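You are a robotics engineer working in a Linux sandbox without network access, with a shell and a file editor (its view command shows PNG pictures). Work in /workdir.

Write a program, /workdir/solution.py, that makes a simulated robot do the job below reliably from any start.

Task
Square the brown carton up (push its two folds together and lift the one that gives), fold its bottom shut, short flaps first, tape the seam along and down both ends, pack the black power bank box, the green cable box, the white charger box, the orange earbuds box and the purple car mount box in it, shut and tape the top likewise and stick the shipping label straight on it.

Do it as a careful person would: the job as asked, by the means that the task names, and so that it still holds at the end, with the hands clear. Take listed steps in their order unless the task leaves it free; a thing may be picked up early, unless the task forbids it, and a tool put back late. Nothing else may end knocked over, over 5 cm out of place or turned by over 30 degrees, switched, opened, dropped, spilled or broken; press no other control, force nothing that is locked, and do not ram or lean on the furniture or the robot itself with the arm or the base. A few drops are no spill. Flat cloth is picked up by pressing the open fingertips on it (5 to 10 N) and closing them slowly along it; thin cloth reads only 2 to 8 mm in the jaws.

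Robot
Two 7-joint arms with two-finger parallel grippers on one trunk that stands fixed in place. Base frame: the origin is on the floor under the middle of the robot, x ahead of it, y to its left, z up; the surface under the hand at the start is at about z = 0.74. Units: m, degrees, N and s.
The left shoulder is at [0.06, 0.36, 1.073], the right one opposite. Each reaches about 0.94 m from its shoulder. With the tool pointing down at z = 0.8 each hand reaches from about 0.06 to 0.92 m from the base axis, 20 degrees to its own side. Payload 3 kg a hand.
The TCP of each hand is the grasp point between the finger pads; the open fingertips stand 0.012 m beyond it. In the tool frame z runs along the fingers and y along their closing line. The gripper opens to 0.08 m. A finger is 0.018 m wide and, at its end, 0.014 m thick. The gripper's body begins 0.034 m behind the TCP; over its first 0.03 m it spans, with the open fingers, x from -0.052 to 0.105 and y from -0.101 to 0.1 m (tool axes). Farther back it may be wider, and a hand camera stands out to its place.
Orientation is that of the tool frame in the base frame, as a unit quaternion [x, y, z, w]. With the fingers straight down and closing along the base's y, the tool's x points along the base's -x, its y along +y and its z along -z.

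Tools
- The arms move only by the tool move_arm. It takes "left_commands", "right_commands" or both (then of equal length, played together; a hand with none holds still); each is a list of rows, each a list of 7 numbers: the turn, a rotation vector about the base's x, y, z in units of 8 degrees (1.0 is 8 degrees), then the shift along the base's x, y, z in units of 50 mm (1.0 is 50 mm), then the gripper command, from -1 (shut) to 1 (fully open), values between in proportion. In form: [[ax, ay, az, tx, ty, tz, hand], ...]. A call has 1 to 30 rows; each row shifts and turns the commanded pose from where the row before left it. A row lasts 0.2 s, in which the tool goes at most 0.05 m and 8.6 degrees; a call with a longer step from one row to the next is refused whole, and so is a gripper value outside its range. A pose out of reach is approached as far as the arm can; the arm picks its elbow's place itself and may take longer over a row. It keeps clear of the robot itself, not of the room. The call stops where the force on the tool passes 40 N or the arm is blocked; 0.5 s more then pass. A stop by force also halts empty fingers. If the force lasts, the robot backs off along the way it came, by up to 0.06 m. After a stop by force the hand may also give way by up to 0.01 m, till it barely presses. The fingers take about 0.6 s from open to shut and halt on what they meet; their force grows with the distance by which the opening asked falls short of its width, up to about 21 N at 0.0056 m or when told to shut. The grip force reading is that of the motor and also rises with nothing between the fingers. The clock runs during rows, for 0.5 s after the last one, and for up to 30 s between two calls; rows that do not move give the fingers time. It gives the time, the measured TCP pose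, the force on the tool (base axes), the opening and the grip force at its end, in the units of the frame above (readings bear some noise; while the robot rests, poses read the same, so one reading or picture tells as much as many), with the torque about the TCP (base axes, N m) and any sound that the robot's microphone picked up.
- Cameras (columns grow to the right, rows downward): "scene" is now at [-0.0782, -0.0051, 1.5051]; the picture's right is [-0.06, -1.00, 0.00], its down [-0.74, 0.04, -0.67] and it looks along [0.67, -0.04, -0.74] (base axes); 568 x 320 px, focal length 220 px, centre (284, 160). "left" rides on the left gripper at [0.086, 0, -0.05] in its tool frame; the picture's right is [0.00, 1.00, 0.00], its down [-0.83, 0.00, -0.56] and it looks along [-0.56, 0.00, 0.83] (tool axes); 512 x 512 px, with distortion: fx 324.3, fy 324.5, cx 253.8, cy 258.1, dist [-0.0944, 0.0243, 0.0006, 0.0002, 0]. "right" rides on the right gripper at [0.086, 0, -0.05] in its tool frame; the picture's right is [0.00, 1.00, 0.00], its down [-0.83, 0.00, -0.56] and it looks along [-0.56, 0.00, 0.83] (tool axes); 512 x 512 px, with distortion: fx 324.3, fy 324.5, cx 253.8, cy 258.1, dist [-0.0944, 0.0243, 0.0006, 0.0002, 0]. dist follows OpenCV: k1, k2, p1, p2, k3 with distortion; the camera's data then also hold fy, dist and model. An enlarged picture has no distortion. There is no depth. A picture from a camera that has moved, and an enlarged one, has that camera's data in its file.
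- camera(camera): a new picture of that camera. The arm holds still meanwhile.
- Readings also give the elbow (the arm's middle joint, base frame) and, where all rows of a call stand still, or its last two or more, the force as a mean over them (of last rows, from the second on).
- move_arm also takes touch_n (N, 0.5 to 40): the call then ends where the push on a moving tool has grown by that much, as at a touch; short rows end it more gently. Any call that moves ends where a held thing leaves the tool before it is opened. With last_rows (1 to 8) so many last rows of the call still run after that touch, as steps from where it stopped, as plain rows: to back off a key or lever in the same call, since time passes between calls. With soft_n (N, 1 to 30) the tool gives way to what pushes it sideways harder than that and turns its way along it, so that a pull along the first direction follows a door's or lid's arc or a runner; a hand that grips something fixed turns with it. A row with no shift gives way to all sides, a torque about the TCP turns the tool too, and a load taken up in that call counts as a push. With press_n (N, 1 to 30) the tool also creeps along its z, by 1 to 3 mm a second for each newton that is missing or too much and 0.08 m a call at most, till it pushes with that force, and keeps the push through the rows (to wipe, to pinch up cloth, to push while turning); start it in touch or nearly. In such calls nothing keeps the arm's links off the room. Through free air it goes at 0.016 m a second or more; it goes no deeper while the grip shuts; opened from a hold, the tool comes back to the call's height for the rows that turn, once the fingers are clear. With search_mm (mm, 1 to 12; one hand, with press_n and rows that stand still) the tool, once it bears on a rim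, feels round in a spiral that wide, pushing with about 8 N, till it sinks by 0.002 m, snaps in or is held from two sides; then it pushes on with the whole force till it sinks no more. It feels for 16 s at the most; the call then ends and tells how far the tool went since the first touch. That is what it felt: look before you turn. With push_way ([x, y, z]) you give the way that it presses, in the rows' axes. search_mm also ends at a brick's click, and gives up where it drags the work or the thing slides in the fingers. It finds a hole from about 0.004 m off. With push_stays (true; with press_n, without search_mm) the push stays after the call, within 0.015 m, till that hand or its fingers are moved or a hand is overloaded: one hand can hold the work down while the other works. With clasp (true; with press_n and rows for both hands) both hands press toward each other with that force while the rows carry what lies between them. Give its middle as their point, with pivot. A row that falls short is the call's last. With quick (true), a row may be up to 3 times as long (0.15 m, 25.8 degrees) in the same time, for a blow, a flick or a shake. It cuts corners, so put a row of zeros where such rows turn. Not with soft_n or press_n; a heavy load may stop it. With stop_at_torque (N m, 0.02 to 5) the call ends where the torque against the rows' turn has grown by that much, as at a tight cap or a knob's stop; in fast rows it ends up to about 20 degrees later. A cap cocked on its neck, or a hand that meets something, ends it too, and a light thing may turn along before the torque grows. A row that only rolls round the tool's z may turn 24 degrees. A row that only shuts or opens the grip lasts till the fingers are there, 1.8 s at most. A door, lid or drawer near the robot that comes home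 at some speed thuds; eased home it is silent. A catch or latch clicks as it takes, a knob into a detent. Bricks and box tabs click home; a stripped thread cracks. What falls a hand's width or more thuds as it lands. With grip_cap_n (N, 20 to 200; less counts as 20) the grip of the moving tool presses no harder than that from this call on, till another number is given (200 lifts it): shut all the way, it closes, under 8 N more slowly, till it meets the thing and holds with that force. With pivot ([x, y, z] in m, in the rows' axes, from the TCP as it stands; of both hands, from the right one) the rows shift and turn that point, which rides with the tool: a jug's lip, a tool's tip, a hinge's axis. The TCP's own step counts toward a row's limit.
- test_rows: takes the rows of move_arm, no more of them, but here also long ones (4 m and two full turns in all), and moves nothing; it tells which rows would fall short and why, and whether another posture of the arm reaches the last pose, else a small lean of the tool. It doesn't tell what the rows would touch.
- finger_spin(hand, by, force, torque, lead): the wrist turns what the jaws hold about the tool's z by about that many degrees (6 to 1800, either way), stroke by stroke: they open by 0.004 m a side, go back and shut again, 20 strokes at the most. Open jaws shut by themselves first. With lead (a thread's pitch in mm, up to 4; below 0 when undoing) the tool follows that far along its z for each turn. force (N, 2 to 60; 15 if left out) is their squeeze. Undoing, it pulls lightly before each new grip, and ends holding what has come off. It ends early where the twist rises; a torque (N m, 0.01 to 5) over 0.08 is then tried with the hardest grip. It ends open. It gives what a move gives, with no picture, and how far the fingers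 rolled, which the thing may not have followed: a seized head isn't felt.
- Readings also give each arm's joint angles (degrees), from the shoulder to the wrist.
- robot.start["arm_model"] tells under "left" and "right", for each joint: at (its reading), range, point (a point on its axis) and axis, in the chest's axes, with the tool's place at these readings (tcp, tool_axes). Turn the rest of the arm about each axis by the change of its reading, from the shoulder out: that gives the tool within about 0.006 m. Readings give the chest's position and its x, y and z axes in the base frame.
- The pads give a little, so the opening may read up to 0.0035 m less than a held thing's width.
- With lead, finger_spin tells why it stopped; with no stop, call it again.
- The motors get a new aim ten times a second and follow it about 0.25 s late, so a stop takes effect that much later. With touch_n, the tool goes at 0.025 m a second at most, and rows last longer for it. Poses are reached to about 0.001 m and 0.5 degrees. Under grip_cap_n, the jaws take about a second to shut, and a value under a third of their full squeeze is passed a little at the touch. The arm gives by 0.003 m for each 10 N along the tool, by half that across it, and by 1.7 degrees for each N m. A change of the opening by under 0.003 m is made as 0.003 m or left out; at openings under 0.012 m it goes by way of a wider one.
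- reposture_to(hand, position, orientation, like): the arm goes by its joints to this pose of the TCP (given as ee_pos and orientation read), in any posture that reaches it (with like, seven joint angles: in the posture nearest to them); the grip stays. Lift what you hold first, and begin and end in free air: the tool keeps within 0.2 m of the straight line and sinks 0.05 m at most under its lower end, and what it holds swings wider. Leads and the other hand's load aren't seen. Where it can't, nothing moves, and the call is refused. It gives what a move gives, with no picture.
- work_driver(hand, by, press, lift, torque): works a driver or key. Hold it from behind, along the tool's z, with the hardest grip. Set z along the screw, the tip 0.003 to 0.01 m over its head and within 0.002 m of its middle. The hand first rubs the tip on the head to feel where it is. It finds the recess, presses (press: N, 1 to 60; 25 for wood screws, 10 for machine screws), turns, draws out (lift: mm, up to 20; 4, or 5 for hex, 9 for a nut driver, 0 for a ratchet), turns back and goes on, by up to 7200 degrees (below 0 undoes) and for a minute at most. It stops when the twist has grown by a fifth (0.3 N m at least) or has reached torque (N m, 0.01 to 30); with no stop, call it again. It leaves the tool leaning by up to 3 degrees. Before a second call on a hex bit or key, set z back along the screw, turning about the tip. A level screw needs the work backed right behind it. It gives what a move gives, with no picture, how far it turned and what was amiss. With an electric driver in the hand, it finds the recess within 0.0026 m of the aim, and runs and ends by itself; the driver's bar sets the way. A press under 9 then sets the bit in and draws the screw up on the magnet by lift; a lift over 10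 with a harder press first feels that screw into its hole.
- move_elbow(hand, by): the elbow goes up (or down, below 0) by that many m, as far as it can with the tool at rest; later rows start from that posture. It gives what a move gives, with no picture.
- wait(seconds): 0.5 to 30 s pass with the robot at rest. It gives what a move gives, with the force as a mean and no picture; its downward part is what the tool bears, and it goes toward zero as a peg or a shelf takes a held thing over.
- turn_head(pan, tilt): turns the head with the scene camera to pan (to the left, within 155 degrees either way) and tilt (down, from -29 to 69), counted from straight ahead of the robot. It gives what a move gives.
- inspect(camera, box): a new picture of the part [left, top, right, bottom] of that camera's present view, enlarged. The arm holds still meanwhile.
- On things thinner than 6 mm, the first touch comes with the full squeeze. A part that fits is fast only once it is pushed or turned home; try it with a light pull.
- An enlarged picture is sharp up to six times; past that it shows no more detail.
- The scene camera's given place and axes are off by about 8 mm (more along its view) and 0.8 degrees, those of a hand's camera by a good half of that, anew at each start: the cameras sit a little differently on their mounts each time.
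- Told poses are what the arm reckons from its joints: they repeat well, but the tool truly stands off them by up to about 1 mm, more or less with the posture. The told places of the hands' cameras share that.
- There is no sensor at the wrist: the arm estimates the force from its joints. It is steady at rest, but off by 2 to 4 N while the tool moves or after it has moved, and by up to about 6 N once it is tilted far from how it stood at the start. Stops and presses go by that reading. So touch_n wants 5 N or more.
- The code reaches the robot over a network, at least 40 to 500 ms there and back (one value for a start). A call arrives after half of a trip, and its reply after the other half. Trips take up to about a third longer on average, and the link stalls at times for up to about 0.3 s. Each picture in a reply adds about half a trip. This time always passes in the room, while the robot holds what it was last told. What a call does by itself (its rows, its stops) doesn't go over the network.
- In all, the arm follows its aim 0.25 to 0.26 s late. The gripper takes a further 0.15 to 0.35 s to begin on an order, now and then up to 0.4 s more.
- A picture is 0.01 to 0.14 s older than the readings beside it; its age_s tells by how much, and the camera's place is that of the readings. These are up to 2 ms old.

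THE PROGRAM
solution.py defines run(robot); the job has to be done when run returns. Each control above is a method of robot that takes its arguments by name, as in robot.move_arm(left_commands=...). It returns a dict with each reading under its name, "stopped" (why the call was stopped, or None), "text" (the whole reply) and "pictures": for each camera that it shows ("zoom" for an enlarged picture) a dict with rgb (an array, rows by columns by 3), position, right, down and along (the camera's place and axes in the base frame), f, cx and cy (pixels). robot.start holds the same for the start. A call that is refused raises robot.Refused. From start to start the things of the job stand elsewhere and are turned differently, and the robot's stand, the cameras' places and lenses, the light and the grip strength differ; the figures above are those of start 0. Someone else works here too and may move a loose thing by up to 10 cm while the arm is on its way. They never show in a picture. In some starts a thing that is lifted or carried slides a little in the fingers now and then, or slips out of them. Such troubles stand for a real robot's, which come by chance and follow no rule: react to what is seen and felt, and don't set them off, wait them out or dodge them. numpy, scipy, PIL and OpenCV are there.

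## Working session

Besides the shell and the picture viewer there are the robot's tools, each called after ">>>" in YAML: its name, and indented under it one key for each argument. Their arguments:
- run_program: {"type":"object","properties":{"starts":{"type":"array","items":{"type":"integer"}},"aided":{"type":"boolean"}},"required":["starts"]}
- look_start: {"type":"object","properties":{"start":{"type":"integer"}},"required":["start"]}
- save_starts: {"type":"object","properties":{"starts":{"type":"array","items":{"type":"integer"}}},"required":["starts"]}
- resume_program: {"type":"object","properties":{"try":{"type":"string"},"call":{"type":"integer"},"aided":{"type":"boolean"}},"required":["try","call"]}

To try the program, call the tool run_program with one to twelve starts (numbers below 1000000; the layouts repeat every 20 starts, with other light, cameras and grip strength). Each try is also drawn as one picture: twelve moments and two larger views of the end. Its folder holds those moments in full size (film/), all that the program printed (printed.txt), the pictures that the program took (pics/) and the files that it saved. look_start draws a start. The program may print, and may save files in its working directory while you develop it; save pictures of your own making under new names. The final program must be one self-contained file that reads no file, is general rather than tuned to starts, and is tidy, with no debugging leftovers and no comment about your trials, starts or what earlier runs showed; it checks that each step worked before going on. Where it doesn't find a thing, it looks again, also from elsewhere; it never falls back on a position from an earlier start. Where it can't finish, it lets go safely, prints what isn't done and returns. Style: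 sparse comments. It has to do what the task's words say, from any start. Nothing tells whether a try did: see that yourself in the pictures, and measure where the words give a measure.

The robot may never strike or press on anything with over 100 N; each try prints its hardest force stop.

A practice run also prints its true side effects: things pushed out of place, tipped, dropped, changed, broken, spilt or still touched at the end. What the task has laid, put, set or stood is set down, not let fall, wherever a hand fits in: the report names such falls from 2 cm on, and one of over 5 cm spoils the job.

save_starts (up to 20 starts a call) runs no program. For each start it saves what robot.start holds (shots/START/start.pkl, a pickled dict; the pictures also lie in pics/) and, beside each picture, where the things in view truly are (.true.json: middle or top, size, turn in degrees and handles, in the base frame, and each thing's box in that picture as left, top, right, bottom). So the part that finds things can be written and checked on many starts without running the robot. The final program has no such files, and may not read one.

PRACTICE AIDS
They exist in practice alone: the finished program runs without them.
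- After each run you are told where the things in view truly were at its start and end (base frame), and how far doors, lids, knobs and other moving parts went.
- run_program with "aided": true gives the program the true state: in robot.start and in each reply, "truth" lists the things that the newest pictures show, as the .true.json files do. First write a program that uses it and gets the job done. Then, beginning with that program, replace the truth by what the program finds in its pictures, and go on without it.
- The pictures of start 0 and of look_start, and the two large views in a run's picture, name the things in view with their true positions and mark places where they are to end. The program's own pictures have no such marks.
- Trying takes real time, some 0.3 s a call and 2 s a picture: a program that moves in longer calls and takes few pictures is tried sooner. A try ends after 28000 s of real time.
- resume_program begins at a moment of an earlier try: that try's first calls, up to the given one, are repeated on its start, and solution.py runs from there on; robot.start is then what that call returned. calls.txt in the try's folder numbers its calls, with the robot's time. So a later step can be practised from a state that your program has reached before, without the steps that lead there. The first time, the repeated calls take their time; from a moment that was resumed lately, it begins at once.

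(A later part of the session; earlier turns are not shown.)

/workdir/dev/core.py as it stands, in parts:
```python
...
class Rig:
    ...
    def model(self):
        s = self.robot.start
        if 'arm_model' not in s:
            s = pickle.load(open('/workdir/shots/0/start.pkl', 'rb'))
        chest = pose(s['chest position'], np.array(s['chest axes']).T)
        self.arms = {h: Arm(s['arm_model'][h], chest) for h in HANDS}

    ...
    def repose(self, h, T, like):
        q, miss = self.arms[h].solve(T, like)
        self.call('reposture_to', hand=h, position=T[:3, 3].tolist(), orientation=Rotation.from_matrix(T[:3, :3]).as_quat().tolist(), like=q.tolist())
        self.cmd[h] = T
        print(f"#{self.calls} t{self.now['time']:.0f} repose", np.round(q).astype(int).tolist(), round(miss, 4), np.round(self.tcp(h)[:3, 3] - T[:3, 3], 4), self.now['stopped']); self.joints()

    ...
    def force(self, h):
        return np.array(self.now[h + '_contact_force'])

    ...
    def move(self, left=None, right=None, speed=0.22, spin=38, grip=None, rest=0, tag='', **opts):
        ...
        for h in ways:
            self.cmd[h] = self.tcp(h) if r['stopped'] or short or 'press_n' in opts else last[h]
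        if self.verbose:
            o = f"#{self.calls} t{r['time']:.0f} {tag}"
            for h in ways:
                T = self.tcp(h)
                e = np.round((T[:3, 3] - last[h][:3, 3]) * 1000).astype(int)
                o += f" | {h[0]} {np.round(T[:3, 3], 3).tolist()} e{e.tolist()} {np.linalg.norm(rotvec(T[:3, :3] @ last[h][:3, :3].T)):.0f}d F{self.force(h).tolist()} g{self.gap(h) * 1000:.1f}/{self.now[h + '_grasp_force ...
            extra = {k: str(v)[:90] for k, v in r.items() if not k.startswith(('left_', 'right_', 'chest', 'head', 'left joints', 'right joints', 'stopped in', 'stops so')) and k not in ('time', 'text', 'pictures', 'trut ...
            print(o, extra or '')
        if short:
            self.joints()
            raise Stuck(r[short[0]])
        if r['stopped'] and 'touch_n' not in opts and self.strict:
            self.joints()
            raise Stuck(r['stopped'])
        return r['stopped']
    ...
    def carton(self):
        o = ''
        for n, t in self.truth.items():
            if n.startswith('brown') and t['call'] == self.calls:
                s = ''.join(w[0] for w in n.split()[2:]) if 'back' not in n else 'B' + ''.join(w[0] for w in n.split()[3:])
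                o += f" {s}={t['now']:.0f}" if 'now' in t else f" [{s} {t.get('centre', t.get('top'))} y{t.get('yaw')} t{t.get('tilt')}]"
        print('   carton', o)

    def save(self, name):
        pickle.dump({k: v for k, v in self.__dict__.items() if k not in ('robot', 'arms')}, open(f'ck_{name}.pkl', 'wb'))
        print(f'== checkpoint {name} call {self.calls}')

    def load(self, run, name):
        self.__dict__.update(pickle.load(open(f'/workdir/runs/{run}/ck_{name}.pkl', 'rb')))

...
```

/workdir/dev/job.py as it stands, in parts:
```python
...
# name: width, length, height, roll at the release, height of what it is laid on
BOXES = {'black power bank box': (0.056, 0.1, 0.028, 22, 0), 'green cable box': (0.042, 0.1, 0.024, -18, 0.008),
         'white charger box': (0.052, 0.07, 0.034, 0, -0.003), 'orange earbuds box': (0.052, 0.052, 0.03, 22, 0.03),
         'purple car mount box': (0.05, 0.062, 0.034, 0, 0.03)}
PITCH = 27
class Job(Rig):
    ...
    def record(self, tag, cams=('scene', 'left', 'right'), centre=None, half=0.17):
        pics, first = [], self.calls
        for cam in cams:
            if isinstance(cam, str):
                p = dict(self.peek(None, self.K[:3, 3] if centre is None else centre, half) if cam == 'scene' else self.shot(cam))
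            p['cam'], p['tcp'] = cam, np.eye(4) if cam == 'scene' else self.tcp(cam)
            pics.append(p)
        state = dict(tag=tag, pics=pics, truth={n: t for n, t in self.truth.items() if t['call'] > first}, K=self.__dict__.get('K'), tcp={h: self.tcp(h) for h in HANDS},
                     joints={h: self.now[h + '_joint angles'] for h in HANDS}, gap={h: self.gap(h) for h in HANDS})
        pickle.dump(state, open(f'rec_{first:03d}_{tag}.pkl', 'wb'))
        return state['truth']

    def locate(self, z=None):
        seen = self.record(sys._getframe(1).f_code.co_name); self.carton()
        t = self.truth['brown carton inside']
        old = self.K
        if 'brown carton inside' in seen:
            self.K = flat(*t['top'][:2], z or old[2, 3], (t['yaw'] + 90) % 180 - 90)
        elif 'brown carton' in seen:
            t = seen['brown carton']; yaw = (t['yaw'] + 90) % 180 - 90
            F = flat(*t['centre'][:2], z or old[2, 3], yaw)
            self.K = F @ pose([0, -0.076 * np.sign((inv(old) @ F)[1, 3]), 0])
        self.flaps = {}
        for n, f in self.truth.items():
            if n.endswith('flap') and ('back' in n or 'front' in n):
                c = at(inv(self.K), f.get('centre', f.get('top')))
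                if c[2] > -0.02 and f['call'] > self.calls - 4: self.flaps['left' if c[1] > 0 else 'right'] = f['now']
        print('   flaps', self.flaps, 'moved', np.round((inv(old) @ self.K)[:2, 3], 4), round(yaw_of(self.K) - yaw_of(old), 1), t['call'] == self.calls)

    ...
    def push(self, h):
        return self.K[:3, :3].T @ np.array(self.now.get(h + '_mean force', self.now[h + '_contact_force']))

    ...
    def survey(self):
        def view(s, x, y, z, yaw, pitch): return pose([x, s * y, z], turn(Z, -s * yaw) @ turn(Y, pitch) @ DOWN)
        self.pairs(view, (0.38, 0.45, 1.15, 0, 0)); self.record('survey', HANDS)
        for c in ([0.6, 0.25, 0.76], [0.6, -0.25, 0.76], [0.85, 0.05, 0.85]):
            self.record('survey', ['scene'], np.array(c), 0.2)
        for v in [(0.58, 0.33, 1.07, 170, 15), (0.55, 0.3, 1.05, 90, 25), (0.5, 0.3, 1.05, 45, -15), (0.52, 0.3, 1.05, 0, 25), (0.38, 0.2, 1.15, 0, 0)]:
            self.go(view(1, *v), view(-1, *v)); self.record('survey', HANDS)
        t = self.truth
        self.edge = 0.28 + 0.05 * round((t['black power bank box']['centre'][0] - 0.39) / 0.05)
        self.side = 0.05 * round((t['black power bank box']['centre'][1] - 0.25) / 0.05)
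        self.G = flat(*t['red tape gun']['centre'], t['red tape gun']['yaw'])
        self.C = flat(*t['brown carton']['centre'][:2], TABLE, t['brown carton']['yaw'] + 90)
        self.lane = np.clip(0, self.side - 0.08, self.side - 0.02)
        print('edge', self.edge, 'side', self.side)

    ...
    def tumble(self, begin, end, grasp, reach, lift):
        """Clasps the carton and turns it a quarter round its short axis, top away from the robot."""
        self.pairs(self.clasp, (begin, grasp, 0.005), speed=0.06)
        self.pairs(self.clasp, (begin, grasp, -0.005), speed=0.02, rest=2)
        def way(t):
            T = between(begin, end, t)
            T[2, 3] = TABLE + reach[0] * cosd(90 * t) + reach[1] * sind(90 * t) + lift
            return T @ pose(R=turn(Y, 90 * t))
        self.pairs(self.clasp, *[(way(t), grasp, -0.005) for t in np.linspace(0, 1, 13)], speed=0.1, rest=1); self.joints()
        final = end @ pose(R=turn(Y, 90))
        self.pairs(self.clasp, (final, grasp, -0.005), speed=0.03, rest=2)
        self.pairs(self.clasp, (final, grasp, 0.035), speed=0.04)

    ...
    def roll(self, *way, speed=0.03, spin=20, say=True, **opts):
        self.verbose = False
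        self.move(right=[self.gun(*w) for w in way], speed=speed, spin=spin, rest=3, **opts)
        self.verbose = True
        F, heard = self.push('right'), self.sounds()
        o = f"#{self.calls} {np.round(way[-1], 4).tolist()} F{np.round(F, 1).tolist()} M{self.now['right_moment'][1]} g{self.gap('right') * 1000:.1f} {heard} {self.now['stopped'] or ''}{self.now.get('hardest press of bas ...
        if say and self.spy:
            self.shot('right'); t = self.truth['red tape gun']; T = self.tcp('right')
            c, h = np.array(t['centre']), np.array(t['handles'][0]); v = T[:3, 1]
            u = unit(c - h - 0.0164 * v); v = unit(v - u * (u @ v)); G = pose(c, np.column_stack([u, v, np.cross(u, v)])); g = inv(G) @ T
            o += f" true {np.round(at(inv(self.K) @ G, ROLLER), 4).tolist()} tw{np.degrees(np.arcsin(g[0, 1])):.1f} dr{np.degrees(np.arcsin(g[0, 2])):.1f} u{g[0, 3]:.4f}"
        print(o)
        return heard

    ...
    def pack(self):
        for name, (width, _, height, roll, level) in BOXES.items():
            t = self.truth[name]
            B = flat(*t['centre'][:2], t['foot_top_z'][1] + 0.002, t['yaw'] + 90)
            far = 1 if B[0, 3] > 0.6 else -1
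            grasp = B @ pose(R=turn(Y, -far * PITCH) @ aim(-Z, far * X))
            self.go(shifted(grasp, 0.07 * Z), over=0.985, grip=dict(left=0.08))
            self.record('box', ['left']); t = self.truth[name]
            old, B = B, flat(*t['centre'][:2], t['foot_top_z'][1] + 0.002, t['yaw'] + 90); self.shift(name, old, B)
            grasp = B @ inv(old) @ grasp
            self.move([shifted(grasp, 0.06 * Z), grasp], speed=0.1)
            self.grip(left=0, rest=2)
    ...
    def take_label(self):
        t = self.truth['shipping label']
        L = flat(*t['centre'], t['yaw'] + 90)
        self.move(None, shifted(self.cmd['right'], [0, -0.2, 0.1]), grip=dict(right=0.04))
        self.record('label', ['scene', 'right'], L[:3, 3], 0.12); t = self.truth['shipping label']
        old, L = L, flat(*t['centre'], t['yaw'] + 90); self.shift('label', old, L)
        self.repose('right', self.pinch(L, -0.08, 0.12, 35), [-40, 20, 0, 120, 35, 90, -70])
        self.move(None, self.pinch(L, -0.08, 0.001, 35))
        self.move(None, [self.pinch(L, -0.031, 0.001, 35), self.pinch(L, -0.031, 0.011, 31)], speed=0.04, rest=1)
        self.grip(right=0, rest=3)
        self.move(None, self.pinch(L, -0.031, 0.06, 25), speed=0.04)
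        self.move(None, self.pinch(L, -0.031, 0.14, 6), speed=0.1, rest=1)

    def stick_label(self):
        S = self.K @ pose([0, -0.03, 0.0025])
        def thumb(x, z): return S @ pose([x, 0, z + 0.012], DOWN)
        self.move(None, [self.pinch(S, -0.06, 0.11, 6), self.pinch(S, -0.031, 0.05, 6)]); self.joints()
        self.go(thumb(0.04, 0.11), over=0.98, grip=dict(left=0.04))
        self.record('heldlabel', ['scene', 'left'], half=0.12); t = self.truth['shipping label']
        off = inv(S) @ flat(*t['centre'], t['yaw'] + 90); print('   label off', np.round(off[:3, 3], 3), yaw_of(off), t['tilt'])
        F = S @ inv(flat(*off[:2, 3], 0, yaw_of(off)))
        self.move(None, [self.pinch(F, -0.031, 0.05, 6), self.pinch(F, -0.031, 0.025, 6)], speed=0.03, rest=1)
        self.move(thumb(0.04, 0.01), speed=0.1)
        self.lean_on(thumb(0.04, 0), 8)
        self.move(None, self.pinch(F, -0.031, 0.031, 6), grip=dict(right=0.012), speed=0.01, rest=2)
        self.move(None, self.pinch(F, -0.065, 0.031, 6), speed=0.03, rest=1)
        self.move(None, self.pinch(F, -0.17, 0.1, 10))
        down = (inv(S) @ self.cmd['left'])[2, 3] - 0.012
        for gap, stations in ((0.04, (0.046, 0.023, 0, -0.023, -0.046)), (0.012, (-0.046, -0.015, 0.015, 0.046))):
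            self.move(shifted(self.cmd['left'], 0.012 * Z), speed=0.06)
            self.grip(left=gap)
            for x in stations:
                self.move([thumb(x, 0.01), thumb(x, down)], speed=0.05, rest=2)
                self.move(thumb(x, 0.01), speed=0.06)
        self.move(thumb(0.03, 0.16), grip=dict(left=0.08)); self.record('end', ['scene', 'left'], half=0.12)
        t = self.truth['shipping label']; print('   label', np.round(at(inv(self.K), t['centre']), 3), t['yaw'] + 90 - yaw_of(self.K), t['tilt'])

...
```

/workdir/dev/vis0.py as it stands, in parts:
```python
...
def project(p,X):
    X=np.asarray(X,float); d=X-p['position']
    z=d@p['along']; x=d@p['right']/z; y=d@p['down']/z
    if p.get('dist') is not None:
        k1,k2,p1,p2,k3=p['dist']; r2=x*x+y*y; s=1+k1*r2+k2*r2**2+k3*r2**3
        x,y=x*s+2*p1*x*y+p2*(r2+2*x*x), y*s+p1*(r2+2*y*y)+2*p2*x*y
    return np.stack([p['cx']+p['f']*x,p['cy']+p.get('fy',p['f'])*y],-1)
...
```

```bash
cd /workdir; mkdir -p old && cp dev/core.py dev/job.py old/ && cat > dev/p1_core.py <<'E'
"""Squares up a flat carton, tapes its bottom, packs five boxes, tapes its top and labels it."""
from itertools import combinations, product

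import cv2
import numpy as np
from scipy.optimize import least_squares
from scipy.spatial.transform import Rotation

HANDS = ('left', 'right')
SIDES = (1, -1)
X, Y, Z = np.eye(3)
inv, norm = np.linalg.inv, np.linalg.norm


class Stuck(Exception):
    """A step did not work."""


def sind(degrees):
    return np.sin(np.radians(degrees))


def cosd(degrees):
    return np.cos(np.radians(degrees))


def unit(v):
    v = np.asarray(v, float)
    return v / norm(v, axis=-1, keepdims=True)


def turn(axis, degrees):
    return Rotation.from_rotvec(unit(axis) * np.radians(degrees)).as_matrix()


def rotvec(R):
    return Rotation.from_matrix(R).as_rotvec(degrees=True)


def pose(p=(0, 0, 0), R=np.eye(3)):
    T = np.eye(4)
    T[:3, :3], T[:3, 3] = R, p
    return T


def flat(x, y, z, yaw):
    return pose([x, y, z], turn(Z, yaw))


def yaw_of(T):
    return np.degrees(np.arctan2(T[1, 0], T[0, 0]))


def aim(z, x):
    """Tool axes with the fingers along z and the camera's side toward x."""
    z = unit(z)
    x = unit(x - z * np.dot(x, z))
    return np.column_stack([x, np.cross(z, x), z])


def at(T, p):
    return np.asarray(p, float) @ T[:3, :3].T + T[:3, 3]


def shifted(T, d):
    return pose(T[:3, 3] + d, T[:3, :3])


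def raised(T, z):
    return shifted(T, max(0, z - T[2, 3]) * Z)


def about(point, axis, degrees):
    R = turn(axis, degrees)
    return pose(point - R @ point, R)


def between(A, B, t):
    R = Rotation.from_rotvec(t * rotvec(B[:3, :3] @ A[:3, :3].T), degrees=True).as_matrix()
    return pose(A[:3, 3] + t * (B[:3, 3] - A[:3, 3]), R @ A[:3, :3])


def apart(A, B):
    """Distance and angle between two poses."""
    return norm(A[:3, 3] - B[:3, 3]), norm(rotvec(A[:3, :3] @ B[:3, :3].T))


DOWN = aim(-Z, -X)
TIP = pose(-0.012 * Z)  # the TCP as seen from the fingertips


class Arm:
    """Kinematics of one arm."""
    REST = np.array([0, 15, 15, 120, 20, 65, -45.])
    WEIGHT = np.array([1, 0.3, 1.5, 0.2, 0.35, 0.5, 0.1])

    def __init__(self, model, chest):
        self.zero, self.range = np.array(model['at']), np.array(model['range'])
        self.points = at(chest, model['point'])
        self.axes = unit(model['axis']) @ chest[:3, :3].T
        self.tool = chest @ pose(model['tcp'], Rotation.from_matrix(np.array(model['tool_axes']).T).as_matrix())

    def chain(self, q):
        T, points, axes = np.eye(4), [], []
        for p, a, d in zip(self.points, self.axes, q - self.zero):
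            points.append(at(T, p))
            axes.append(T[:3, :3] @ a)
            T = T @ about(p, a, d)
        return T @ self.tool, np.array(points), np.array(axes)

    def solve(self, goal, seed):
        q = np.array(seed, float)
        for _ in range(60):
            T, points, axes = self.chain(q)
            miss = np.r_[goal[:3, 3] - T[:3, 3], 0.2 * np.radians(rotvec(goal[:3, :3] @ T[:3, :3].T))]
            J = np.vstack([np.cross(axes, T[:3, 3] - points).T, 0.2 * axes.T])
            free = np.linalg.svd(J)[2][-1]
            step = J.T @ np.linalg.solve(J @ J.T + 2e-4 * np.eye(6), miss)
            step += 0.5 * free * (free @ (self.WEIGHT * np.radians(self.REST - q)))
            q = np.clip(q + np.degrees(step) * min(1, 0.4 / np.abs(step).max()), *(self.range + [3, -3]).T)
            if np.abs(step).max() < 2e-3:
                break
        return q, norm(miss)

    def posture(self, goal):
        tries = [self.solve(goal, [0, 20, 20, 120, bend, 65, roll]) for bend in (10, 70) for roll in (-150, -45, 60)]
        return min(tries, key=lambda t: 1e7 * max(t[1] - 0.002, 0) + self.WEIGHT @ (t[0] - self.REST) ** 2)[0]


class Rig:
    """Leads both hands by poses instead of rows."""

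    def __init__(self, robot):
        self.robot, self.now = robot, robot.start
        chest = pose(self.now['chest position'], np.array(self.now['chest axes']).T)
        self.arms = {h: Arm(self.now['arm_model'][h], chest) for h in HANDS}
        self.cmd, self.idle, self.heard = {}, {}, ''
        self.opening = {h: 0.08 for h in HANDS}
        self.settle(*HANDS)

    def call(self, name, **arguments):
        try:
            reply = getattr(self.robot, name)(**arguments)
        except self.robot.Refused as why:
            raise Stuck(f'{name} was refused ({why})')
        if 'left_ee_pos' in reply:
            self.now = reply
        return reply

    def tcp(self, h):
        return pose(self.now[h + '_ee_pos'], Rotation.from_quat(self.now[h + '_orientation']).as_matrix())

    def joints(self, h):
        return np.array(self.now[h + '_joint angles'])

    def gap(self, h):
        return self.now[h + '_finger_gap']

    def load(self, h):
        """The force on a hand, counted from its last rest in free air."""
        return np.array(self.now[h + '_contact_force']) - self.idle[h]

    def settle(self, *hands):
        for h in hands:
            self.cmd[h], self.idle[h] = self.tcp(h), np.array(self.now[h + '_contact_force'])

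    def move(self, left=None, right=None, speed=0.22, spin=38, grip=None, rest=0, free=False, **options):
        """Plays a pose or a list of poses for each hand; free says that they end in free air."""
        ways = {h: w if isinstance(w, list) else [w] for h, w in zip(HANDS, (left, right)) if w is not None}
        self.opening.update(grip or {})
        for h in grip or {}:
            ways.setdefault(h, [self.cmd[h]])
        rows, last = {h: [] for h in ways}, {h: self.cmd[h] for h in ways}
        for i in range(max(map(len, ways.values()))):
            goal = {h: w[min(i, len(w) - 1)] for h, w in ways.items()}
            n = int(np.ceil(max(max(d / speed, a / spin, 0.01) for d, a in (apart(goal[h], last[h]) for h in ways)) / 0.2 - 1e-6))
            for h in ways:
                step = np.r_[rotvec(goal[h][:3, :3] @ last[h][:3, :3].T) / 8, (goal[h] - last[h])[:3, 3] / 0.05]
                rows[h] += [(step / n).tolist()] * n
            last = goal
        rows = {h: [row + [self.opening[h] / 0.04 - 1] for row in rows[h] + [[0.0] * 6] * max(rest, free)] for h in ways}
        self.heard = ''
        for k in range(0, max(map(len, rows.values())), 30):
            reply = self.call('move_arm', **{h + '_commands': rows[h][k:k + 30] for h in ways}, **options)
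            self.heard += f"{reply.get('heard') or ''} "
            trouble = reply['stopped'] or next((reply[key] for key in reply if 'out of reach' in key), None)
            if trouble:
                self.cmd.update({h: self.tcp(h) for h in ways})
                raise Stuck(trouble)
        self.cmd.update(last)
        if free:
            self.settle(*ways)

    def one(self, h, way, **options):
        self.move(**{h: way}, **options)

    def pairs(self, make, *way, **options):
        self.move(*[[make(s, *w) for w in way] for s in SIDES], **options)

    def grip(self, rest=0, **openings):
        self.move(grip=openings, rest=rest)

    def swing(self, h, goal, over):
        """Poses up to a height, across while the wrist turns as its joints would, and down to the goal."""
        arm, a, b = self.arms[h], raised(self.cmd[h], over), raised(goal, over)
        q0, q1 = self.joints(h), arm.posture(goal)
        across = [pose(between(a, b, t)[:3, 3], arm.chain(q0 + t * (q1 - q0))[0][:3, :3]) for t in np.arange(1, 6) / 6]
        return [a, *across, b, goal]

    def go(self, left=None, right=None, over=0, **options):
        self.move(*[None if T is None else self.swing(h, T, over) for h, T in zip(HANDS, (left, right))], free=True, **options)

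    def repose(self, h, T, like):
        q = self.arms[h].solve(T, like)[0]
        self.call('reposture_to', hand=h, position=T[:3, 3].tolist(), like=q.tolist(),
                  orientation=Rotation.from_matrix(T[:3, :3]).as_quat().tolist())
        self.settle(h)

    def park(self, *hands):
        """Takes empty hands up and out to their sides, and the arms back to their plain posture."""
        homes = {h: pose([0.42, s * 0.38, 1.13], DOWN) for h, s in zip(HANDS, SIDES) if h in hands}
        try:
            self.go(**homes, over=1.06, speed=0.24)
        except Stuck:
            self.move(**{h: raised(self.cmd[h], 1.12) for h in hands}, free=True)
        for h, T in homes.items():
            plain = self.arms[h].posture(T)
            if np.abs(self.joints(h) - plain).max() > 15:
                self.repose(h, T, plain)

    def bear(self, h, T, way, force, most=0.009):
        """Goes to T and on along way till the hand presses with about that force."""
        self.one(h, T, speed=0.05, rest=2)
        gone = 0
        while (lack := force + self.load(h) @ way) > 2:
            if gone >= most:
                raise Stuck(f'the {h} hand finds nothing to press on')
            gone += min(lack / 2800, 0.003)
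            self.one(h, shifted(T, gone * way), speed=0.03, rest=2)
E
cat > dev/p3_job.py <<'E'
from p2_vision import *

SKEW = -10  # the carton's turn while it is folded, packed and taped at its far end
PITCH = 27  # the lean of the hand that packs
# for each box: the hand's roll when it lets go, and the height of what it is laid on
STOWAGE = {'black power bank box': (22, 0), 'green cable box': (-18, 0.008), 'white charger box': (0, -0.003),
           'orange earbuds box': (22, 0.03), 'purple car mount box': (0, 0.03)}


class Job(Eyes):
    """K is the carton's frame: at the middle of its upper rim, x along the seam."""

    def local(self, T, d):
        return shifted(T, self.K[:3, :3] @ d)

    def squeeze(self, across):
        return (self.load('left') - self.load('right')) @ across / 2

    # ---- squaring up

    def centre_blank(self):
        def press(s, C, z):
            return C @ pose([0, -0.075 + s * 0.12, z + 0.0235 - 0.0015 * s], aim(-Z, s * Y))

        goal = flat(self.edge + 0.13, self.side + 0.045, TABLE, 0)
        self.go(*[press(s, self.blank, 0.1) for s in SIDES], over=0.95, grip=dict(left=0.04, right=0.04))
        for _ in range(4):
            self.see_blank()
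            C = self.blank
            distance, angle = apart(C, goal)
            if distance < 0.012 and angle < 3:
                return
            self.pairs(press, (C, 0.1), (C, 0.012), speed=0.15, free=True)
            self.pairs(press, (C, -0.003), speed=0.04, rest=2)
            self.pairs(press, *[(between(C, goal, t), -0.003) for t in (0.25, 0.5, 0.75, 1)], speed=0.06, rest=1)
            self.pairs(press, (goal, 0.1), free=True)
            self.blank = goal
        raise Stuck('the flat carton does not slide to a free place')

    def open_blank(self):
        C, tight = self.blank, -0.001

        def folds(s, opened, rolled, slid=0, out=0, up=0):
            """A finger's side on one of the two folds, while the tube opens and rolls over its right fold."""
            if s > 0:
                p = [0, 0.218 * cosd(rolled), 0.218 * sind(rolled) + 0.004]
                tilt, deep = max(0, opened - rolled - 37), 0.0095
            else:
                p = [0, -0.149 * cosd(opened - rolled), 0.149 * sind(opened - rolled) + 0.003]
                tilt = np.interp(opened, [10, 30], [-6, 0]) + max(0, rolled - 35)
                deep = np.interp(opened, [14, 45], [0.0115, 0.006])
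            p = np.add(p, [-0.01, -0.108 + 0.127 * slid + s * (out + tight * (opened < 65)), up])
            return C @ pose(p, turn(X, -s * tilt) @ aim(-Z, s * Y)) @ pose([0.009, 0, -deep])

        self.pairs(folds, (0, 0, 0, 0.01, 0.07), (0, 0, 0, 0.01, 0.012), speed=0.15, free=True)
        self.pairs(folds, (0, 0, 0, 0.01), (0, 0), speed=0.03, rest=2)
        while (lack := 8.5 - self.squeeze(C[:3, 1])) > 1.2 and tight > -0.006:
            tight -= min(lack / 2700, 0.002)
            self.pairs(folds, (0, 0), speed=0.03, rest=2)
        self.pairs(folds, (8, 8), (14, 11), (22, 13), speed=0.04, rest=2)
        if self.squeeze(C[:3, 1]) < 5:
            raise Stuck('the fingers slid off the folds')
        self.pairs(folds, (30, 15), (38, 17), (45, 19), (53, 22), (60, 24), (70, 27), (80, 30), (90, 34), (98, 38, 0.1),
                   (106, 43, 0.2), (114, 48, 0.3), (122, 53, 0.4), (130, 57, 0.5), (134, 60, 0.5), speed=0.065, rest=20)
        self.pairs(folds, (125, 63, 0.6), (115, 67, 0.7), (105, 71, 0.85), (96, 74, 1), (88, 76, 1), speed=0.07, rest=1)
        self.move(shifted(self.cmd['left'], 0.05 * Y), shifted(self.cmd['right'], -0.03 * Y), speed=0.04)
        self.move(shifted(self.cmd['left'], [0, 0.04, 0.02]), shifted(self.cmd['right'], [0, -0.01, 0.14]), free=True)
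        self.see_tube(C @ pose([0, -0.061, END]))

    def clasp(self, s, frame, grasp, out):
        """A hand whose fingertips meet a long wall."""
        x, z, roll, pitch = grasp
        return frame @ pose([x, s * (SIDE + out), z], turn(Y, roll) @ turn(X, s * pitch) @ aim(-s * Y, Z)) @ TIP

    def tumble(self, begin, end, grasp, reach, lift):
        """Clasps the carton and turns it a quarter round its short axis, top away from the robot."""
        def way(t):
            T = between(begin, end, t)
            T[2, 3] = TABLE + reach[0] * cosd(90 * t) + reach[1] * sind(90 * t) + lift
            return T @ pose(R=turn(Y, 90 * t))

        self.pairs(self.clasp, (begin, grasp, 0.022), speed=0.1, free=True)
        self.pairs(self.clasp, (begin, grasp, 0.004), speed=0.05)
        for out in (-0.005, -0.007, -0.009):
            self.pairs(self.clasp, (begin, grasp, out), speed=0.02, rest=2)
            if self.squeeze(begin[:3, 1]) > 6:
                break
        else:
            raise Stuck('the carton is not between the hands')
        final = end @ pose(R=turn(Y, 90))
        self.pairs(self.clasp, *[(way(t), grasp, out) for t in np.linspace(0, 1, 13)], speed=0.1, rest=1)
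        self.pairs(self.clasp, (final, grasp, out), speed=0.03, rest=2)
        self.pairs(self.clasp, (final, grasp, 0.035), speed=0.04, free=True)

    def stand_up(self):
        begin, grasp = self.tube, (-0.005, 0.045, -90, 0)
        near = [self.clasp(1, begin, grasp, 0.11), self.clasp(-1, begin, grasp, 0.03)]
        self.move(*[[shifted(T, 0.05 * Z), T] for T in near], grip=dict(left=0.06, right=0.06))
        end = flat(self.edge + 0.12, self.lane, TABLE + 0.127, SKEW)
        self.tumble(begin, end, grasp, (END, 0.127), 0.015)
        self.K, self.flaps = end @ pose(0.05 * Z), [0, 0, 0, 0]
        self.see_carton()

    # ---- folding

    def fold_shorts(self):
        def hand(s, x, z):
            lean = about(np.array([-s * (x - 0.047), 0, z]), Y, -7 if s > 0 else 2)
            return self.K @ lean @ pose([-s * x, 0, z], aim(-Z, s * Y)) @ TIP

        self.go(*[hand(s, 0.142, 0.103) for s in SIDES], over=self.K[2, 3] + 0.143, grip=dict(left=0, right=0))
        self.pairs(hand, (0.142, 0.06), (0.131, 0.06), speed=0.1)
        for gap in (0.03, 0.055, 0.08):
            self.grip(left=gap, right=gap)
        self.pairs(hand, (0.121, 0.044), (0.116, 0.029), (0.116, 0.009), (0.12, 0.001), (0.127, -0.004), (0.127, -0.018),
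                   speed=0.06, rest=12)
        self.pairs(hand, (0.127, 0.1))
        self.move(*[self.local(self.cmd[h], [0, s * 0.17, 0.02]) for h, s in zip(HANDS, SIDES)], free=True)
        self.flaps[2:] = 64, 64
        self.see_carton()
        if min(self.flaps[2:]) < 45:
            raise Stuck('a short flap stays up')

    def fold_longs(self):
        def tips(z):
            return self.K @ pose([0, 0.04, z], aim(-Z, Y)) @ TIP

        def right(a, lift=0, r=0.0725):
            off = np.interp(a, [35, 50, 60, 70, 80, 90], [0, 0.002, 0.0036, 0.006, 0.007, 0.003])
            tilt = np.interp(a, [0, 35, 50, 60, 70, 80, 90], [12, 34, 38, 42, 45, 48, 50])
            p = [0.085, r * sind(a) - off * cosd(a) - HINGE, r * cosd(a) + off * sind(a) + lift]
            return self.K @ pose(p, aim([0, sind(tilt), -cosd(tilt)], -Y)) @ TIP

        def left(a, lift=0):
            r = np.interp(a, [50, 90], [0.0725, 0.077])
            return self.K @ pose([-0.07, HINGE - r * sind(a), r * cosd(a) + lift], DOWN) @ TIP

        rest = self.flaps[1] - 1
        self.move([self.local(tips(0.12), 0.13 * Y), tips(0.1)], [self.local(right(rest, 0.05), -0.1 * Y), right(rest, 0.03)],
                  grip=dict(left=0.08, right=0), free=True)
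        self.move([tips(0.04), tips(-0.007)], speed=0.08, rest=2)
        self.move(right=[right(a) for a in np.linspace(rest, 35, 9)], speed=0.04, rest=1)
        self.move([tips(0.01), self.local(tips(0.1), [-0.04, 0.003, 0]), self.local(tips(0.1), [-0.06, 0.12, 0.01])])
        self.move(right=[right(a) for a in range(40, 91, 5)] + [right(90, r=0.066)], speed=0.05, rest=1)
        self.go(self.local(left(self.flaps[0], 0.035), 0.1 * Y), grip=dict(left=0))
        self.move(left(self.flaps[0], 0.035), free=True)
        self.flaps[1:] = 90, 90, 90
        self.see_carton()
        rest = self.flaps[0]
        self.move([left(rest, 0.015)] + [left(a) for a in np.linspace(rest, 84, 13)] + [left(90, 0.002)], speed=0.045, rest=1)
        self.grip(left=0.02, rest=2)
        self.cmd['left'] = self.tcp('left')
        self.bear('left', left(90, 0.001), -Z, 10)
        self.move(right=[self.local(self.cmd['right'], d) for d in ([0, -0.02, 0.03], [0, -0.15, 0.09])], speed=0.15, free=True)
        self.flaps[0] = 90
        self.see_carton()
        if min(self.flaps) < 80:
            raise Stuck('a long flap stays up')

    # ---- taping

    def in_hand(self, droop=None):
        """The TCP in the gun's frame."""
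        return pose(self.held, turn(Y, -(self.droop if droop is None else droop)) @ DOWN)

    def gun(self, x, z, lean, twist=0, frame=None, droop=None):
        """The TCP for a roller at x, z, a handle that leans toward +x, and a gun that has twisted so far in the jaws."""
        R = np.column_stack([-Z, X, -Y]) @ turn(Z, -lean)
        G = (self.K if frame is None else frame) @ pose([x, 0, z], R) @ pose(-ROLLER)
        return G @ about(self.held, Z, -twist) @ self.in_hand(droop)

    def take_gun(self):
        def grasp(roll):
            return self.G @ pose(self.held, turn(X, roll) @ self.in_hand()[:3, :3])

        self.park('right')
        self.held, self.droop = np.array([-0.033, -0.0165, 0.006]), -9
        self.go(right=shifted(grasp(-10), 0.1 * Z), over=self.K[2, 3] + 0.1, grip=dict(right=0.055))
        self.see_gun()
        self.move(right=[shifted(grasp(-10), 0.08 * Z), grasp(-10)], speed=0.1)
        self.move(grip=dict(right=0), rest=5, grip_cap_n=22)
        self.move(right=shifted(grasp(0), 0.1 * Z), speed=0.06, rest=1)
        if abs(self.gap('right') - 0.022) > 0.004:
            raise Stuck('the tape gun is not in the hand')
        self.move(right=shifted(grasp(0), 0.24 * Z))
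        spot = flat(np.clip(self.G[0, 3], 0.52, 0.6), self.G[1, 3] - 0.02, TABLE, -45)

        def stand(z, droop):
            return self.gun(0, 0, -10, frame=spot @ pose(z * Z, turn(X, -22)), droop=droop)

        self.go(right=stand(0.08, 0))
        self.see_held_gun()
        for _ in range(3):
            if self.droop < -6:
                break
            # the gun sags in the jaws: stand it on its roller and turn the hand back
            self.move(right=stand(0.032, self.droop), speed=0.1, free=True)
            self.bear('right', stand(0.019, self.droop), -Z, 10)
            pressed = self.cmd['right'] @ inv(stand(0, self.droop))
            self.move(right=pressed @ stand(0, -12), spin=25, rest=2)
            self.move(right=stand(0.06, -12), speed=0.06, free=True)
            self.droop = -9
            self.see_held_gun()
        self.move(right=stand(self.K[2, 3] - TABLE + 0.06, self.droop))
        self.move(right=self.gun(0.16, 0.05, 15), free=True)
        self.see_held_gun()

    def track(self, *marks, speed=0.035):
        """Leads the roller through marks: x and z on the carton, its normal there, lean, twist and clearance."""
        way = []
        for mark in marks:
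            a, b = self.mark, np.r_[mark, [0] * (6 - len(mark))]
            n = int(max(abs(b - a)[2] / 15, abs(b - a)[3] / 5)) + 1
            for x, z, normal, lean, twist, clear in np.linspace(a, b, n + 1)[1:]:
                way.append(self.gun(x + (0.01 + clear) * sind(normal), z + (0.01 + clear) * cosd(normal), lean, twist))
            self.mark = b
        self.move(right=way, speed=speed, spin=26, rest=2)
        return self.heard

    def twist(self):
        return max(0, self.gap('right') - self.slack) / 0.00031

    def tape_far_end(self):
        self.mark = np.array([END, -0.058, 90, 45, 0, 0.016])
        self.move(right=[self.gun(0.15, 0.02, 45), self.gun(END + 0.026, -0.058, 45)], speed=0.1, free=True)
        self.slack = self.gap('right')
        for twist in np.arange(2, 9):
            self.track((END, -0.058, 90, 45, twist))
            if self.twist() > 1:
                break
        self.track((END, -0.04, 90, 45, twist + 1.5))
        self.track((END, TOP, 90, 40, twist + 4.5))
        self.track((END, TOP, 55, 35, twist + 4.5, 0.001), (END, TOP, 25, 30, twist + 4.5, 0.006))
        self.track((END, TOP, 10, 25, twist + 4.5, 0.015))

    def tape_first_stretch(self):
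        twist = self.twist()
        self.track((END, TOP, 10, 25, twist, 0.012), (END, TOP, 10, 25, twist))
        self.track((END, TOP, 0, 25, -2.5))
        self.track((0.03, TOP, 0, 22, -3.5))
        self.track((0.03, TOP, 0, 22, -3.5, 0.004), (0.036, TOP, 0, 20, 0, 0.012))

    def side_press(self, z):
        return self.K @ pose([0, 0.06, z + 0.005], aim([0, -sind(25), -cosd(25)], Y)) @ TIP

    def make_room(self):
        """Slides the half-taped carton away from the trunk and moves the left hand off the seam."""
        hold = self.K @ pose([-0.07, 0, 0], DOWN) @ TIP
        self.move(shifted(hold, 0.014 * Z), speed=0.06)
        self.move(grip=dict(left=0.06), rest=2, free=True)
        self.bear('left', hold, -Z, 12)
        goal = flat(min(0.62, self.edge + 0.275), min(0.07, self.side + 0.07), self.K[2, 3], 0)
        way = [between(self.K, goal, t) @ inv(self.K) for t in (0.33, 0.67, 1)]
        self.move(*[[T @ self.cmd[h] for T in way] for h in HANDS], speed=0.06, rest=2)
        self.K = goal
        self.move([shifted(self.cmd['left'], 0.04 * Z), self.local(self.cmd['left'], [0, 0.13, 0.04])])
        self.go(self.local(self.side_press(0.04), [-0.03, 0.07, 0]), grip=dict(left=0.07))
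        self.see_carton()
        self.move(self.side_press(0.015), speed=0.12, free=True)
        self.bear('left', self.side_press(0), -Z, 14)
        self.settle('right')

    def tape_near_end(self):
        self.track((0.05, TOP, 0, 22, 0, 0.012), (0.05, TOP, 0, 22, -2.5))
        self.track((-0.095, TOP, 0, 25, -4))
        self.track((-END, TOP, 0, 22, -4.3), (-END, TOP, -45, 8, -5.3), (-END, TOP, -90, -8, -6.3))
        self.track((-END, -0.005, -90, -22, -7), (-END, -0.012, -90, -38, -7.7))
        self.track((-END, -0.022, -90, -60, -8.7), (-END, -0.032, -90, -66, -9.7))
        self.track((-END, -0.06, -90, -62, -12))
        for lean in (-52, -47, -43, -39, -35):
            if 'snap' in self.track((-END, -0.06, -90, lean, -12)):
                break
        self.move(right=[self.gun(-0.15, -0.055, -40, -6), self.gun(-0.15, 0.04, -35, -6)], speed=0.1, free=True)
        self.move([self.side_press(0.04), self.local(self.side_press(0.12), 0.1 * Y)], free=True)

    def return_gun(self):
        G = shifted(self.gun_home, 0.02 * Y)
        spot = G @ self.in_hand(3)
        self.move(right=self.local(self.cmd['right'], [0.1, -0.15, 0.03]))
        self.go(right=shifted(spot, 0.12 * Z), over=self.K[2, 3] + 0.13)
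        self.move(right=shifted(spot, 0.07 * Z), speed=0.1)
        self.move(right=spot, speed=0.04, rest=3)
        self.grip(right=0.05, rest=3)
        self.move(right=shifted(spot, 0.12 * Z), speed=0.1, free=True)
        self.G = G
        self.see_gun()
        self.park(*HANDS)
        self.see_carton()

    # ---- packing

    def flip(self):
        begin, grasp = self.K @ pose(-0.05 * Z), (-0.06, 0.008, -20, 0)
        self.go(*[self.clasp(s, begin, grasp, 0.05) for s in SIDES], over=1.0, grip=dict(left=0.06, right=0.06))
        middle = flat(self.edge + 0.2, self.lane, TABLE + END, 0)
        self.tumble(begin, middle, grasp, (0.127, END), 0.012)
        self.pairs(self.clasp, *[(middle, (-0.06 * t, 0.06 - 0.01 * t, 70 - 160 * t, 8 * t), 0.035) for t in np.linspace(0, 1, 5)])
        end = flat(self.edge + 0.105, self.lane, TABLE + 0.0525, SKEW)
        self.tumble(middle, end, (-0.06, 0.05, -90, 8), (END, 0.0525), 0.012)
        self.move(*[self.local(self.cmd[h], [0, s * 0.03, 0.15]) for h, s in zip(HANDS, SIDES)], free=True)
        self.K, self.flaps = end @ pose(0.0505 * Z), [0, 0, 0, 0]
        self.see_carton()

    def splay(self):
        def hand(s, a, lift=0):
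            r, tilt = 0.062, np.interp(a, [-18, 0, 40], [17, 10, 0])
            p = [0, s * (0.068 + r * sind(a) - 0.002 * cosd(a)), r * cosd(a) + 0.002 * sind(a) + lift]
            return self.K @ pose(p, turn(X, -s * tilt) @ aim(-Z, s * Y)) @ TIP

        self.go(*[hand(s, -18, 0.045) for s in SIDES], over=0.98, grip=dict(left=0.06, right=0.06))
        self.pairs(hand, (-18,), speed=0.1)
        self.pairs(hand, *[(a,) for a in range(-10, 71, 10)], speed=0.05, rest=5)
        self.pairs(hand, (35, 0.01), (30, 0.07), speed=0.1)
        self.park(*HANDS)
        self.flaps[:2] = -34, -34
        self.see_carton()
        if max(self.flaps[:2]) > -24:
            raise Stuck('a long flap stays in the way')

    def in_carton(self, roll, z):
        return self.K @ pose([0.064 * sind(roll), 0.018, z - 0.095], turn(Y, -roll) @ turn(X, PITCH) @ aim(-Z, Y))

    def pack(self, name):
        (width, _, height), (roll, level) = BOXES[name], STOWAGE[name]
        far = 1 if self.boxes[name][0, 3] > 0.6 else -1
        hold = pose(0.002 * Z, turn(Y, -far * PITCH) @ aim(-Z, far * X))
        self.go(shifted(self.boxes[name] @ hold, 0.07 * Z), over=0.985, grip=dict(left=0.08))
        self.see_box(name)
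        grasp = self.boxes[name] @ hold
        self.move([shifted(grasp, 0.06 * Z), grasp], speed=0.1)
        self.grip(left=0, rest=2)
        self.move(shifted(grasp, 0.03 * Z), speed=0.08)
        self.go(self.in_carton(0, 0.23), over=0.985)
        self.see_held_box(name)
        if abs(self.gap('left') - width) > 0.006:
            raise Stuck(f'the {name} is not in the hand')
        z = level + 0.002 + (height + 0.002) * cosd(roll) + width / 2 * abs(sind(roll))
        self.move(self.in_carton(0, z + 0.04), speed=0.12)
        self.move([self.in_carton(roll * k, z + 0.04 - 0.03 * k) for k in (0.33, 0.67, 1)] + [self.in_carton(roll, z)],
                  speed=0.05, spin=25, rest=1)
        self.grip(left=0.08 if roll else width + 0.012, rest=1)
        if roll:
            # the hand's body keeps it from the end walls, so opening jaws push the box there
            top, low = max(level, 0) + height, level + 0.028 if level > 0.02 else 0.027
            self.move([self.in_carton(roll * k, top + 0.033) for k in (1, 0.5, 0)], speed=0.06, spin=25)
            self.grip(left=0)
            back = -np.sign(roll) * 10
            self.move([self.in_carton(back, top + 0.025), self.in_carton(back, low), self.in_carton(0, low)], speed=0.05)
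            for gap in (0.022, 0.044, 0.066):
                self.grip(left=gap)
        self.move(self.in_carton(0, 0.23), grip=dict(left=0.05) if roll else None, speed=0.15, free=True)
        self.see_packed(name)

    def unsplay(self):
        def hand(s, y, z):
            return self.K @ pose([0, s * y, z], aim(-Z, s * Y)) @ TIP

        self.go(*[hand(s, 0.15, 0.1) for s in SIDES], over=0.98, grip=dict(left=0.06, right=0.06))
        self.pairs(hand, (0.15, 0.048), (0.135, 0.048), speed=0.1)
        self.pairs(hand, (0.088, 0.05), (0.079, 0.05), speed=0.04, rest=5)
        self.pairs(hand, (0.12, 0.05), (0.13, 0.12), speed=0.1, free=True)
        self.flaps[:2] = -7, -7
        self.see_carton()

    # ---- labelling

    @staticmethod
    def pinch(frame, y, z, pitch):
        return frame @ pose([-0.05, y, z], aim([0, cosd(pitch), -sind(pitch)], -X))

    def take_label(self):
        self.see_label()
        L = self.label
        self.move(right=pose([0.45, -0.5, 1.1], DOWN), grip=dict(right=0.04))
        self.repose('right', self.pinch(L, -0.08, 0.12, 35), [-40, 20, 0, 120, 35, 90, -70])
        self.move(right=self.pinch(L, -0.08, 0.001, 35), free=True)
        self.see_label()
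        L = self.label
        self.move(right=[self.pinch(L, -0.08, 0.001, 35), self.pinch(L, -0.031, 0.001, 35), self.pinch(L, -0.031, 0.011, 31)],
                  speed=0.04, rest=1)
        self.grip(right=0, rest=3)
        self.move(right=self.pinch(L, -0.031, 0.06, 25), speed=0.04)
        self.move(right=self.pinch(L, -0.031, 0.14, 6), speed=0.1, rest=1)

    def stick_label(self):
        S = self.K @ pose([0, -0.03, TOP])

        def thumb(x, z):
            return S @ pose([x, 0, z], DOWN) @ TIP

        self.move(right=[self.pinch(S, -0.06, 0.11, 6), self.pinch(S, -0.031, 0.05, 6)], free=True)
        self.go(thumb(0.04, 0.11), over=0.98, grip=dict(left=0.04))
        F = S @ inv(self.see_held_label(S))
        self.move(right=[self.pinch(F, -0.031, 0.05, 6), self.pinch(F, -0.031, 0.025, 6)], speed=0.03, rest=1)
        self.move(thumb(0.04, 0.012), speed=0.1)
        self.bear('left', thumb(0.04, 0), -Z, 8)
        down = at(inv(S), self.cmd['left'][:3, 3])[2] - 0.012
        self.move(right=self.pinch(F, -0.031, 0.031, 6), grip=dict(right=0.012), speed=0.01, rest=2)
        self.move(right=self.pinch(F, -0.065, 0.031, 6), speed=0.03, rest=1)
        self.move(right=self.pinch(F, -0.17, 0.1, 10))
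        for gap, stations in ((0.04, (0.046, 0.023, 0, -0.023, -0.046)), (0.012, (-0.046, -0.015, 0.015, 0.046))):
            self.move(shifted(self.cmd['left'], 0.012 * Z), speed=0.06)
            self.grip(left=gap)
            for x in stations:
                self.move([thumb(x, 0.01), thumb(x, down)], speed=0.05, rest=2)
                self.move(thumb(x, 0.01), speed=0.06)
        self.move(thumb(0.03, 0.16), grip=dict(left=0.08), free=True)
        self.see_stuck_label(S)
        self.park(*HANDS)

    def steps(self):
        seal = [self.take_gun, self.tape_far_end, self.tape_first_stretch, self.make_room, self.tape_near_end, self.return_gun]
        return [self.survey, self.centre_blank, self.open_blank, self.stand_up, self.fold_shorts, self.fold_longs, *seal,
                self.flip, self.splay, *[lambda name=name: self.pack(name) for name in STOWAGE],
                self.fold_shorts, self.unsplay, self.fold_longs, *seal, self.take_label, self.stick_label]
E
cat > dev/p2_vision.py <<'E'
from p1_core import *

TABLE = 0.74
END, SIDE, HINGE, TOP = 0.1138, 0.0787, 0.077, 0.0025
ROLLER = np.array([0.1415, -0.0505, 0])
BOXES = {'black power bank box': (0.056, 0.1, 0.028), 'green cable box': (0.042, 0.1, 0.024),
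         'white charger box': (0.052, 0.07, 0.034), 'orange earbuds box': (0.052, 0.052, 0.03),
         'purple car mount box': (0.05, 0.062, 0.034)}


class Eyes(Rig):
    pass
E
cat > dev/aided.py <<'E'
"""Dev only: logging, checkpoints, and perception replaced by the truth."""
import pickle, sys, traceback
from p3_job import *
from vis0 import project
from PIL import Image

class Logged:
    spy = False
    def __init__(self, robot):
        self.calls, self.truth, self.events = 0, {}, []
        self.file = open('log.txt', 'a')
        if 'arm_model' not in robot.start:
            s0 = pickle.load(open('/workdir/shots/0/start.pkl', 'rb'))
            for k in ('arm_model', 'chest position', 'chest axes'): robot.start.setdefault(k, s0[k])
        self.note(robot.start)
        super().__init__(robot)

    def log(self, *a, loud=False):
        print(*a, file=self.file, flush=True)
        if loud: print(*a)

    def event(self, text):
        self.events.append(text); self.log('   !!', text)

    def note(self, r):
        for t in r.get('truth') or []:
            self.truth[t['name']] = dict(t, call=self.calls)

    def call(self, name, **kw):
        self.calls += 1
        try:
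            r = super().call(name, **kw)
        except Stuck:
            self.calls -= 1; raise
        self.note(r)
        if name == 'reposture_to': self.log(f'#{self.calls} repose', kw['hand'], np.round(kw['like']).astype(int).tolist(), np.round(self.joints(kw['hand'])).astype(int).tolist(), r['stopped'])
        extra = {k: str(v)[:150] for k, v in r.items() if not k.startswith(('left_', 'right_', 'chest', 'head', 'left joints', 'right joints', 'stopped in', 'stops so')) and k not in ('time', 'text', 'pictures', 'truth', 'heard', 'camera', 'zoom') and v}
        if extra: self.log('   extra', extra)
        if r.get('heard') and not set(r['heard'].replace(',', ' ').split()) <= {'rip', 'snap'}: self.event(f"#{self.calls} heard {r['heard']}")
        return r

    def move(self, left=None, right=None, **kw):
        ways = {h: w[-1] if isinstance(w, list) else w for h, w in zip(HANDS, (left, right)) if w is not None}
        for h in kw.get('grip') or {}: ways.setdefault(h, self.cmd[h])
        idle = dict(self.idle)
        try:
            super().move(left, right, **kw)
        finally:
            f = sys._getframe(1)
            while f.f_code.co_name in ('pairs', 'one', 'go', 'grip', 'track', 'move'): f = f.f_back
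            o = f"#{self.calls} t{self.now['time']:.0f} {f.f_code.co_name}:{f.f_lineno}"
            for h, goal in ways.items():
                T = self.tcp(h); e = np.round((T - goal)[:3, 3] * 1000).astype(int)
                F = np.array(self.now[h + '_contact_force']) - idle[h]
                o += f" | {h[0]} {np.round(T[:3, 3], 3).tolist()} e{e.tolist()} {apart(T, goal)[1]:.0f}d F{np.round(F, 1).tolist()} g{self.gap(h) * 1000:.1f}"
                if kw.get('free') or sys.exc_info()[0]: o += ' q' + str(np.round(self.joints(h)).astype(int).tolist())
            self.log(o.replace(', ', ','), self.heard.strip())

    def track(self, *marks, **kw):
        heard = super().track(*marks, **kw)
        o = f"      mark {np.round(self.mark, 4).tolist()} M{self.now['right_moment'][1]} tw{self.twist():.1f} {heard}"
        if self.spy:
            self.shot('right'); G, g = self.true_gun()
            o += f" true {np.round(at(inv(self.K) @ G, ROLLER), 4).tolist()} tw{np.degrees(np.arcsin(g[0, 1])):.1f} dr{np.degrees(np.arcsin(g[0, 2])):.1f} u{g[0, 3]:.4f}"
        self.log(o)
        return heard

    def true_gun(self):
        t = self.truth['red tape gun']; T = self.tcp('right')
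        c, h = np.array(t['centre']), np.array(t['handles'][0]); v = T[:3, 1]
        u = unit(c - h - 0.0164 * v)
        for _ in range(3):
            v = unit(v - u * (u @ v)); u = unit(c - h - 0.0164 * v)
        v = unit(v - u * (u @ v))
        G = pose(c, np.column_stack([u, v, np.cross(u, v)]))
        return G, inv(G) @ T

    def shot(self, cam, name=None, box=None):
        r = self.call('camera', camera=cam) if box is None else self.call('inspect', camera=cam, box=[int(b) for b in box])
        p = list(r['pictures'].values())[0]
        if name: Image.fromarray(p['rgb']).save(name + '.png')
        return p

    def peek(self, name, centre, half=0.25):
        if 'scene0' not in self.__dict__: self.scene0 = {k: v for k, v in self.robot.start['pictures']['scene'].items() if k != 'rgb'}
        cam = self.scene0
        c = project(cam, centre); s = half * cam['f'] / norm(centre - cam['position'])
        return self.shot('scene', name, [max(0, c[0] - s * 1.775), max(0, c[1] - s), min(568, c[0] + s * 1.775), min(320, c[1] + s)])

    def lookpose(self, cam, target, down):
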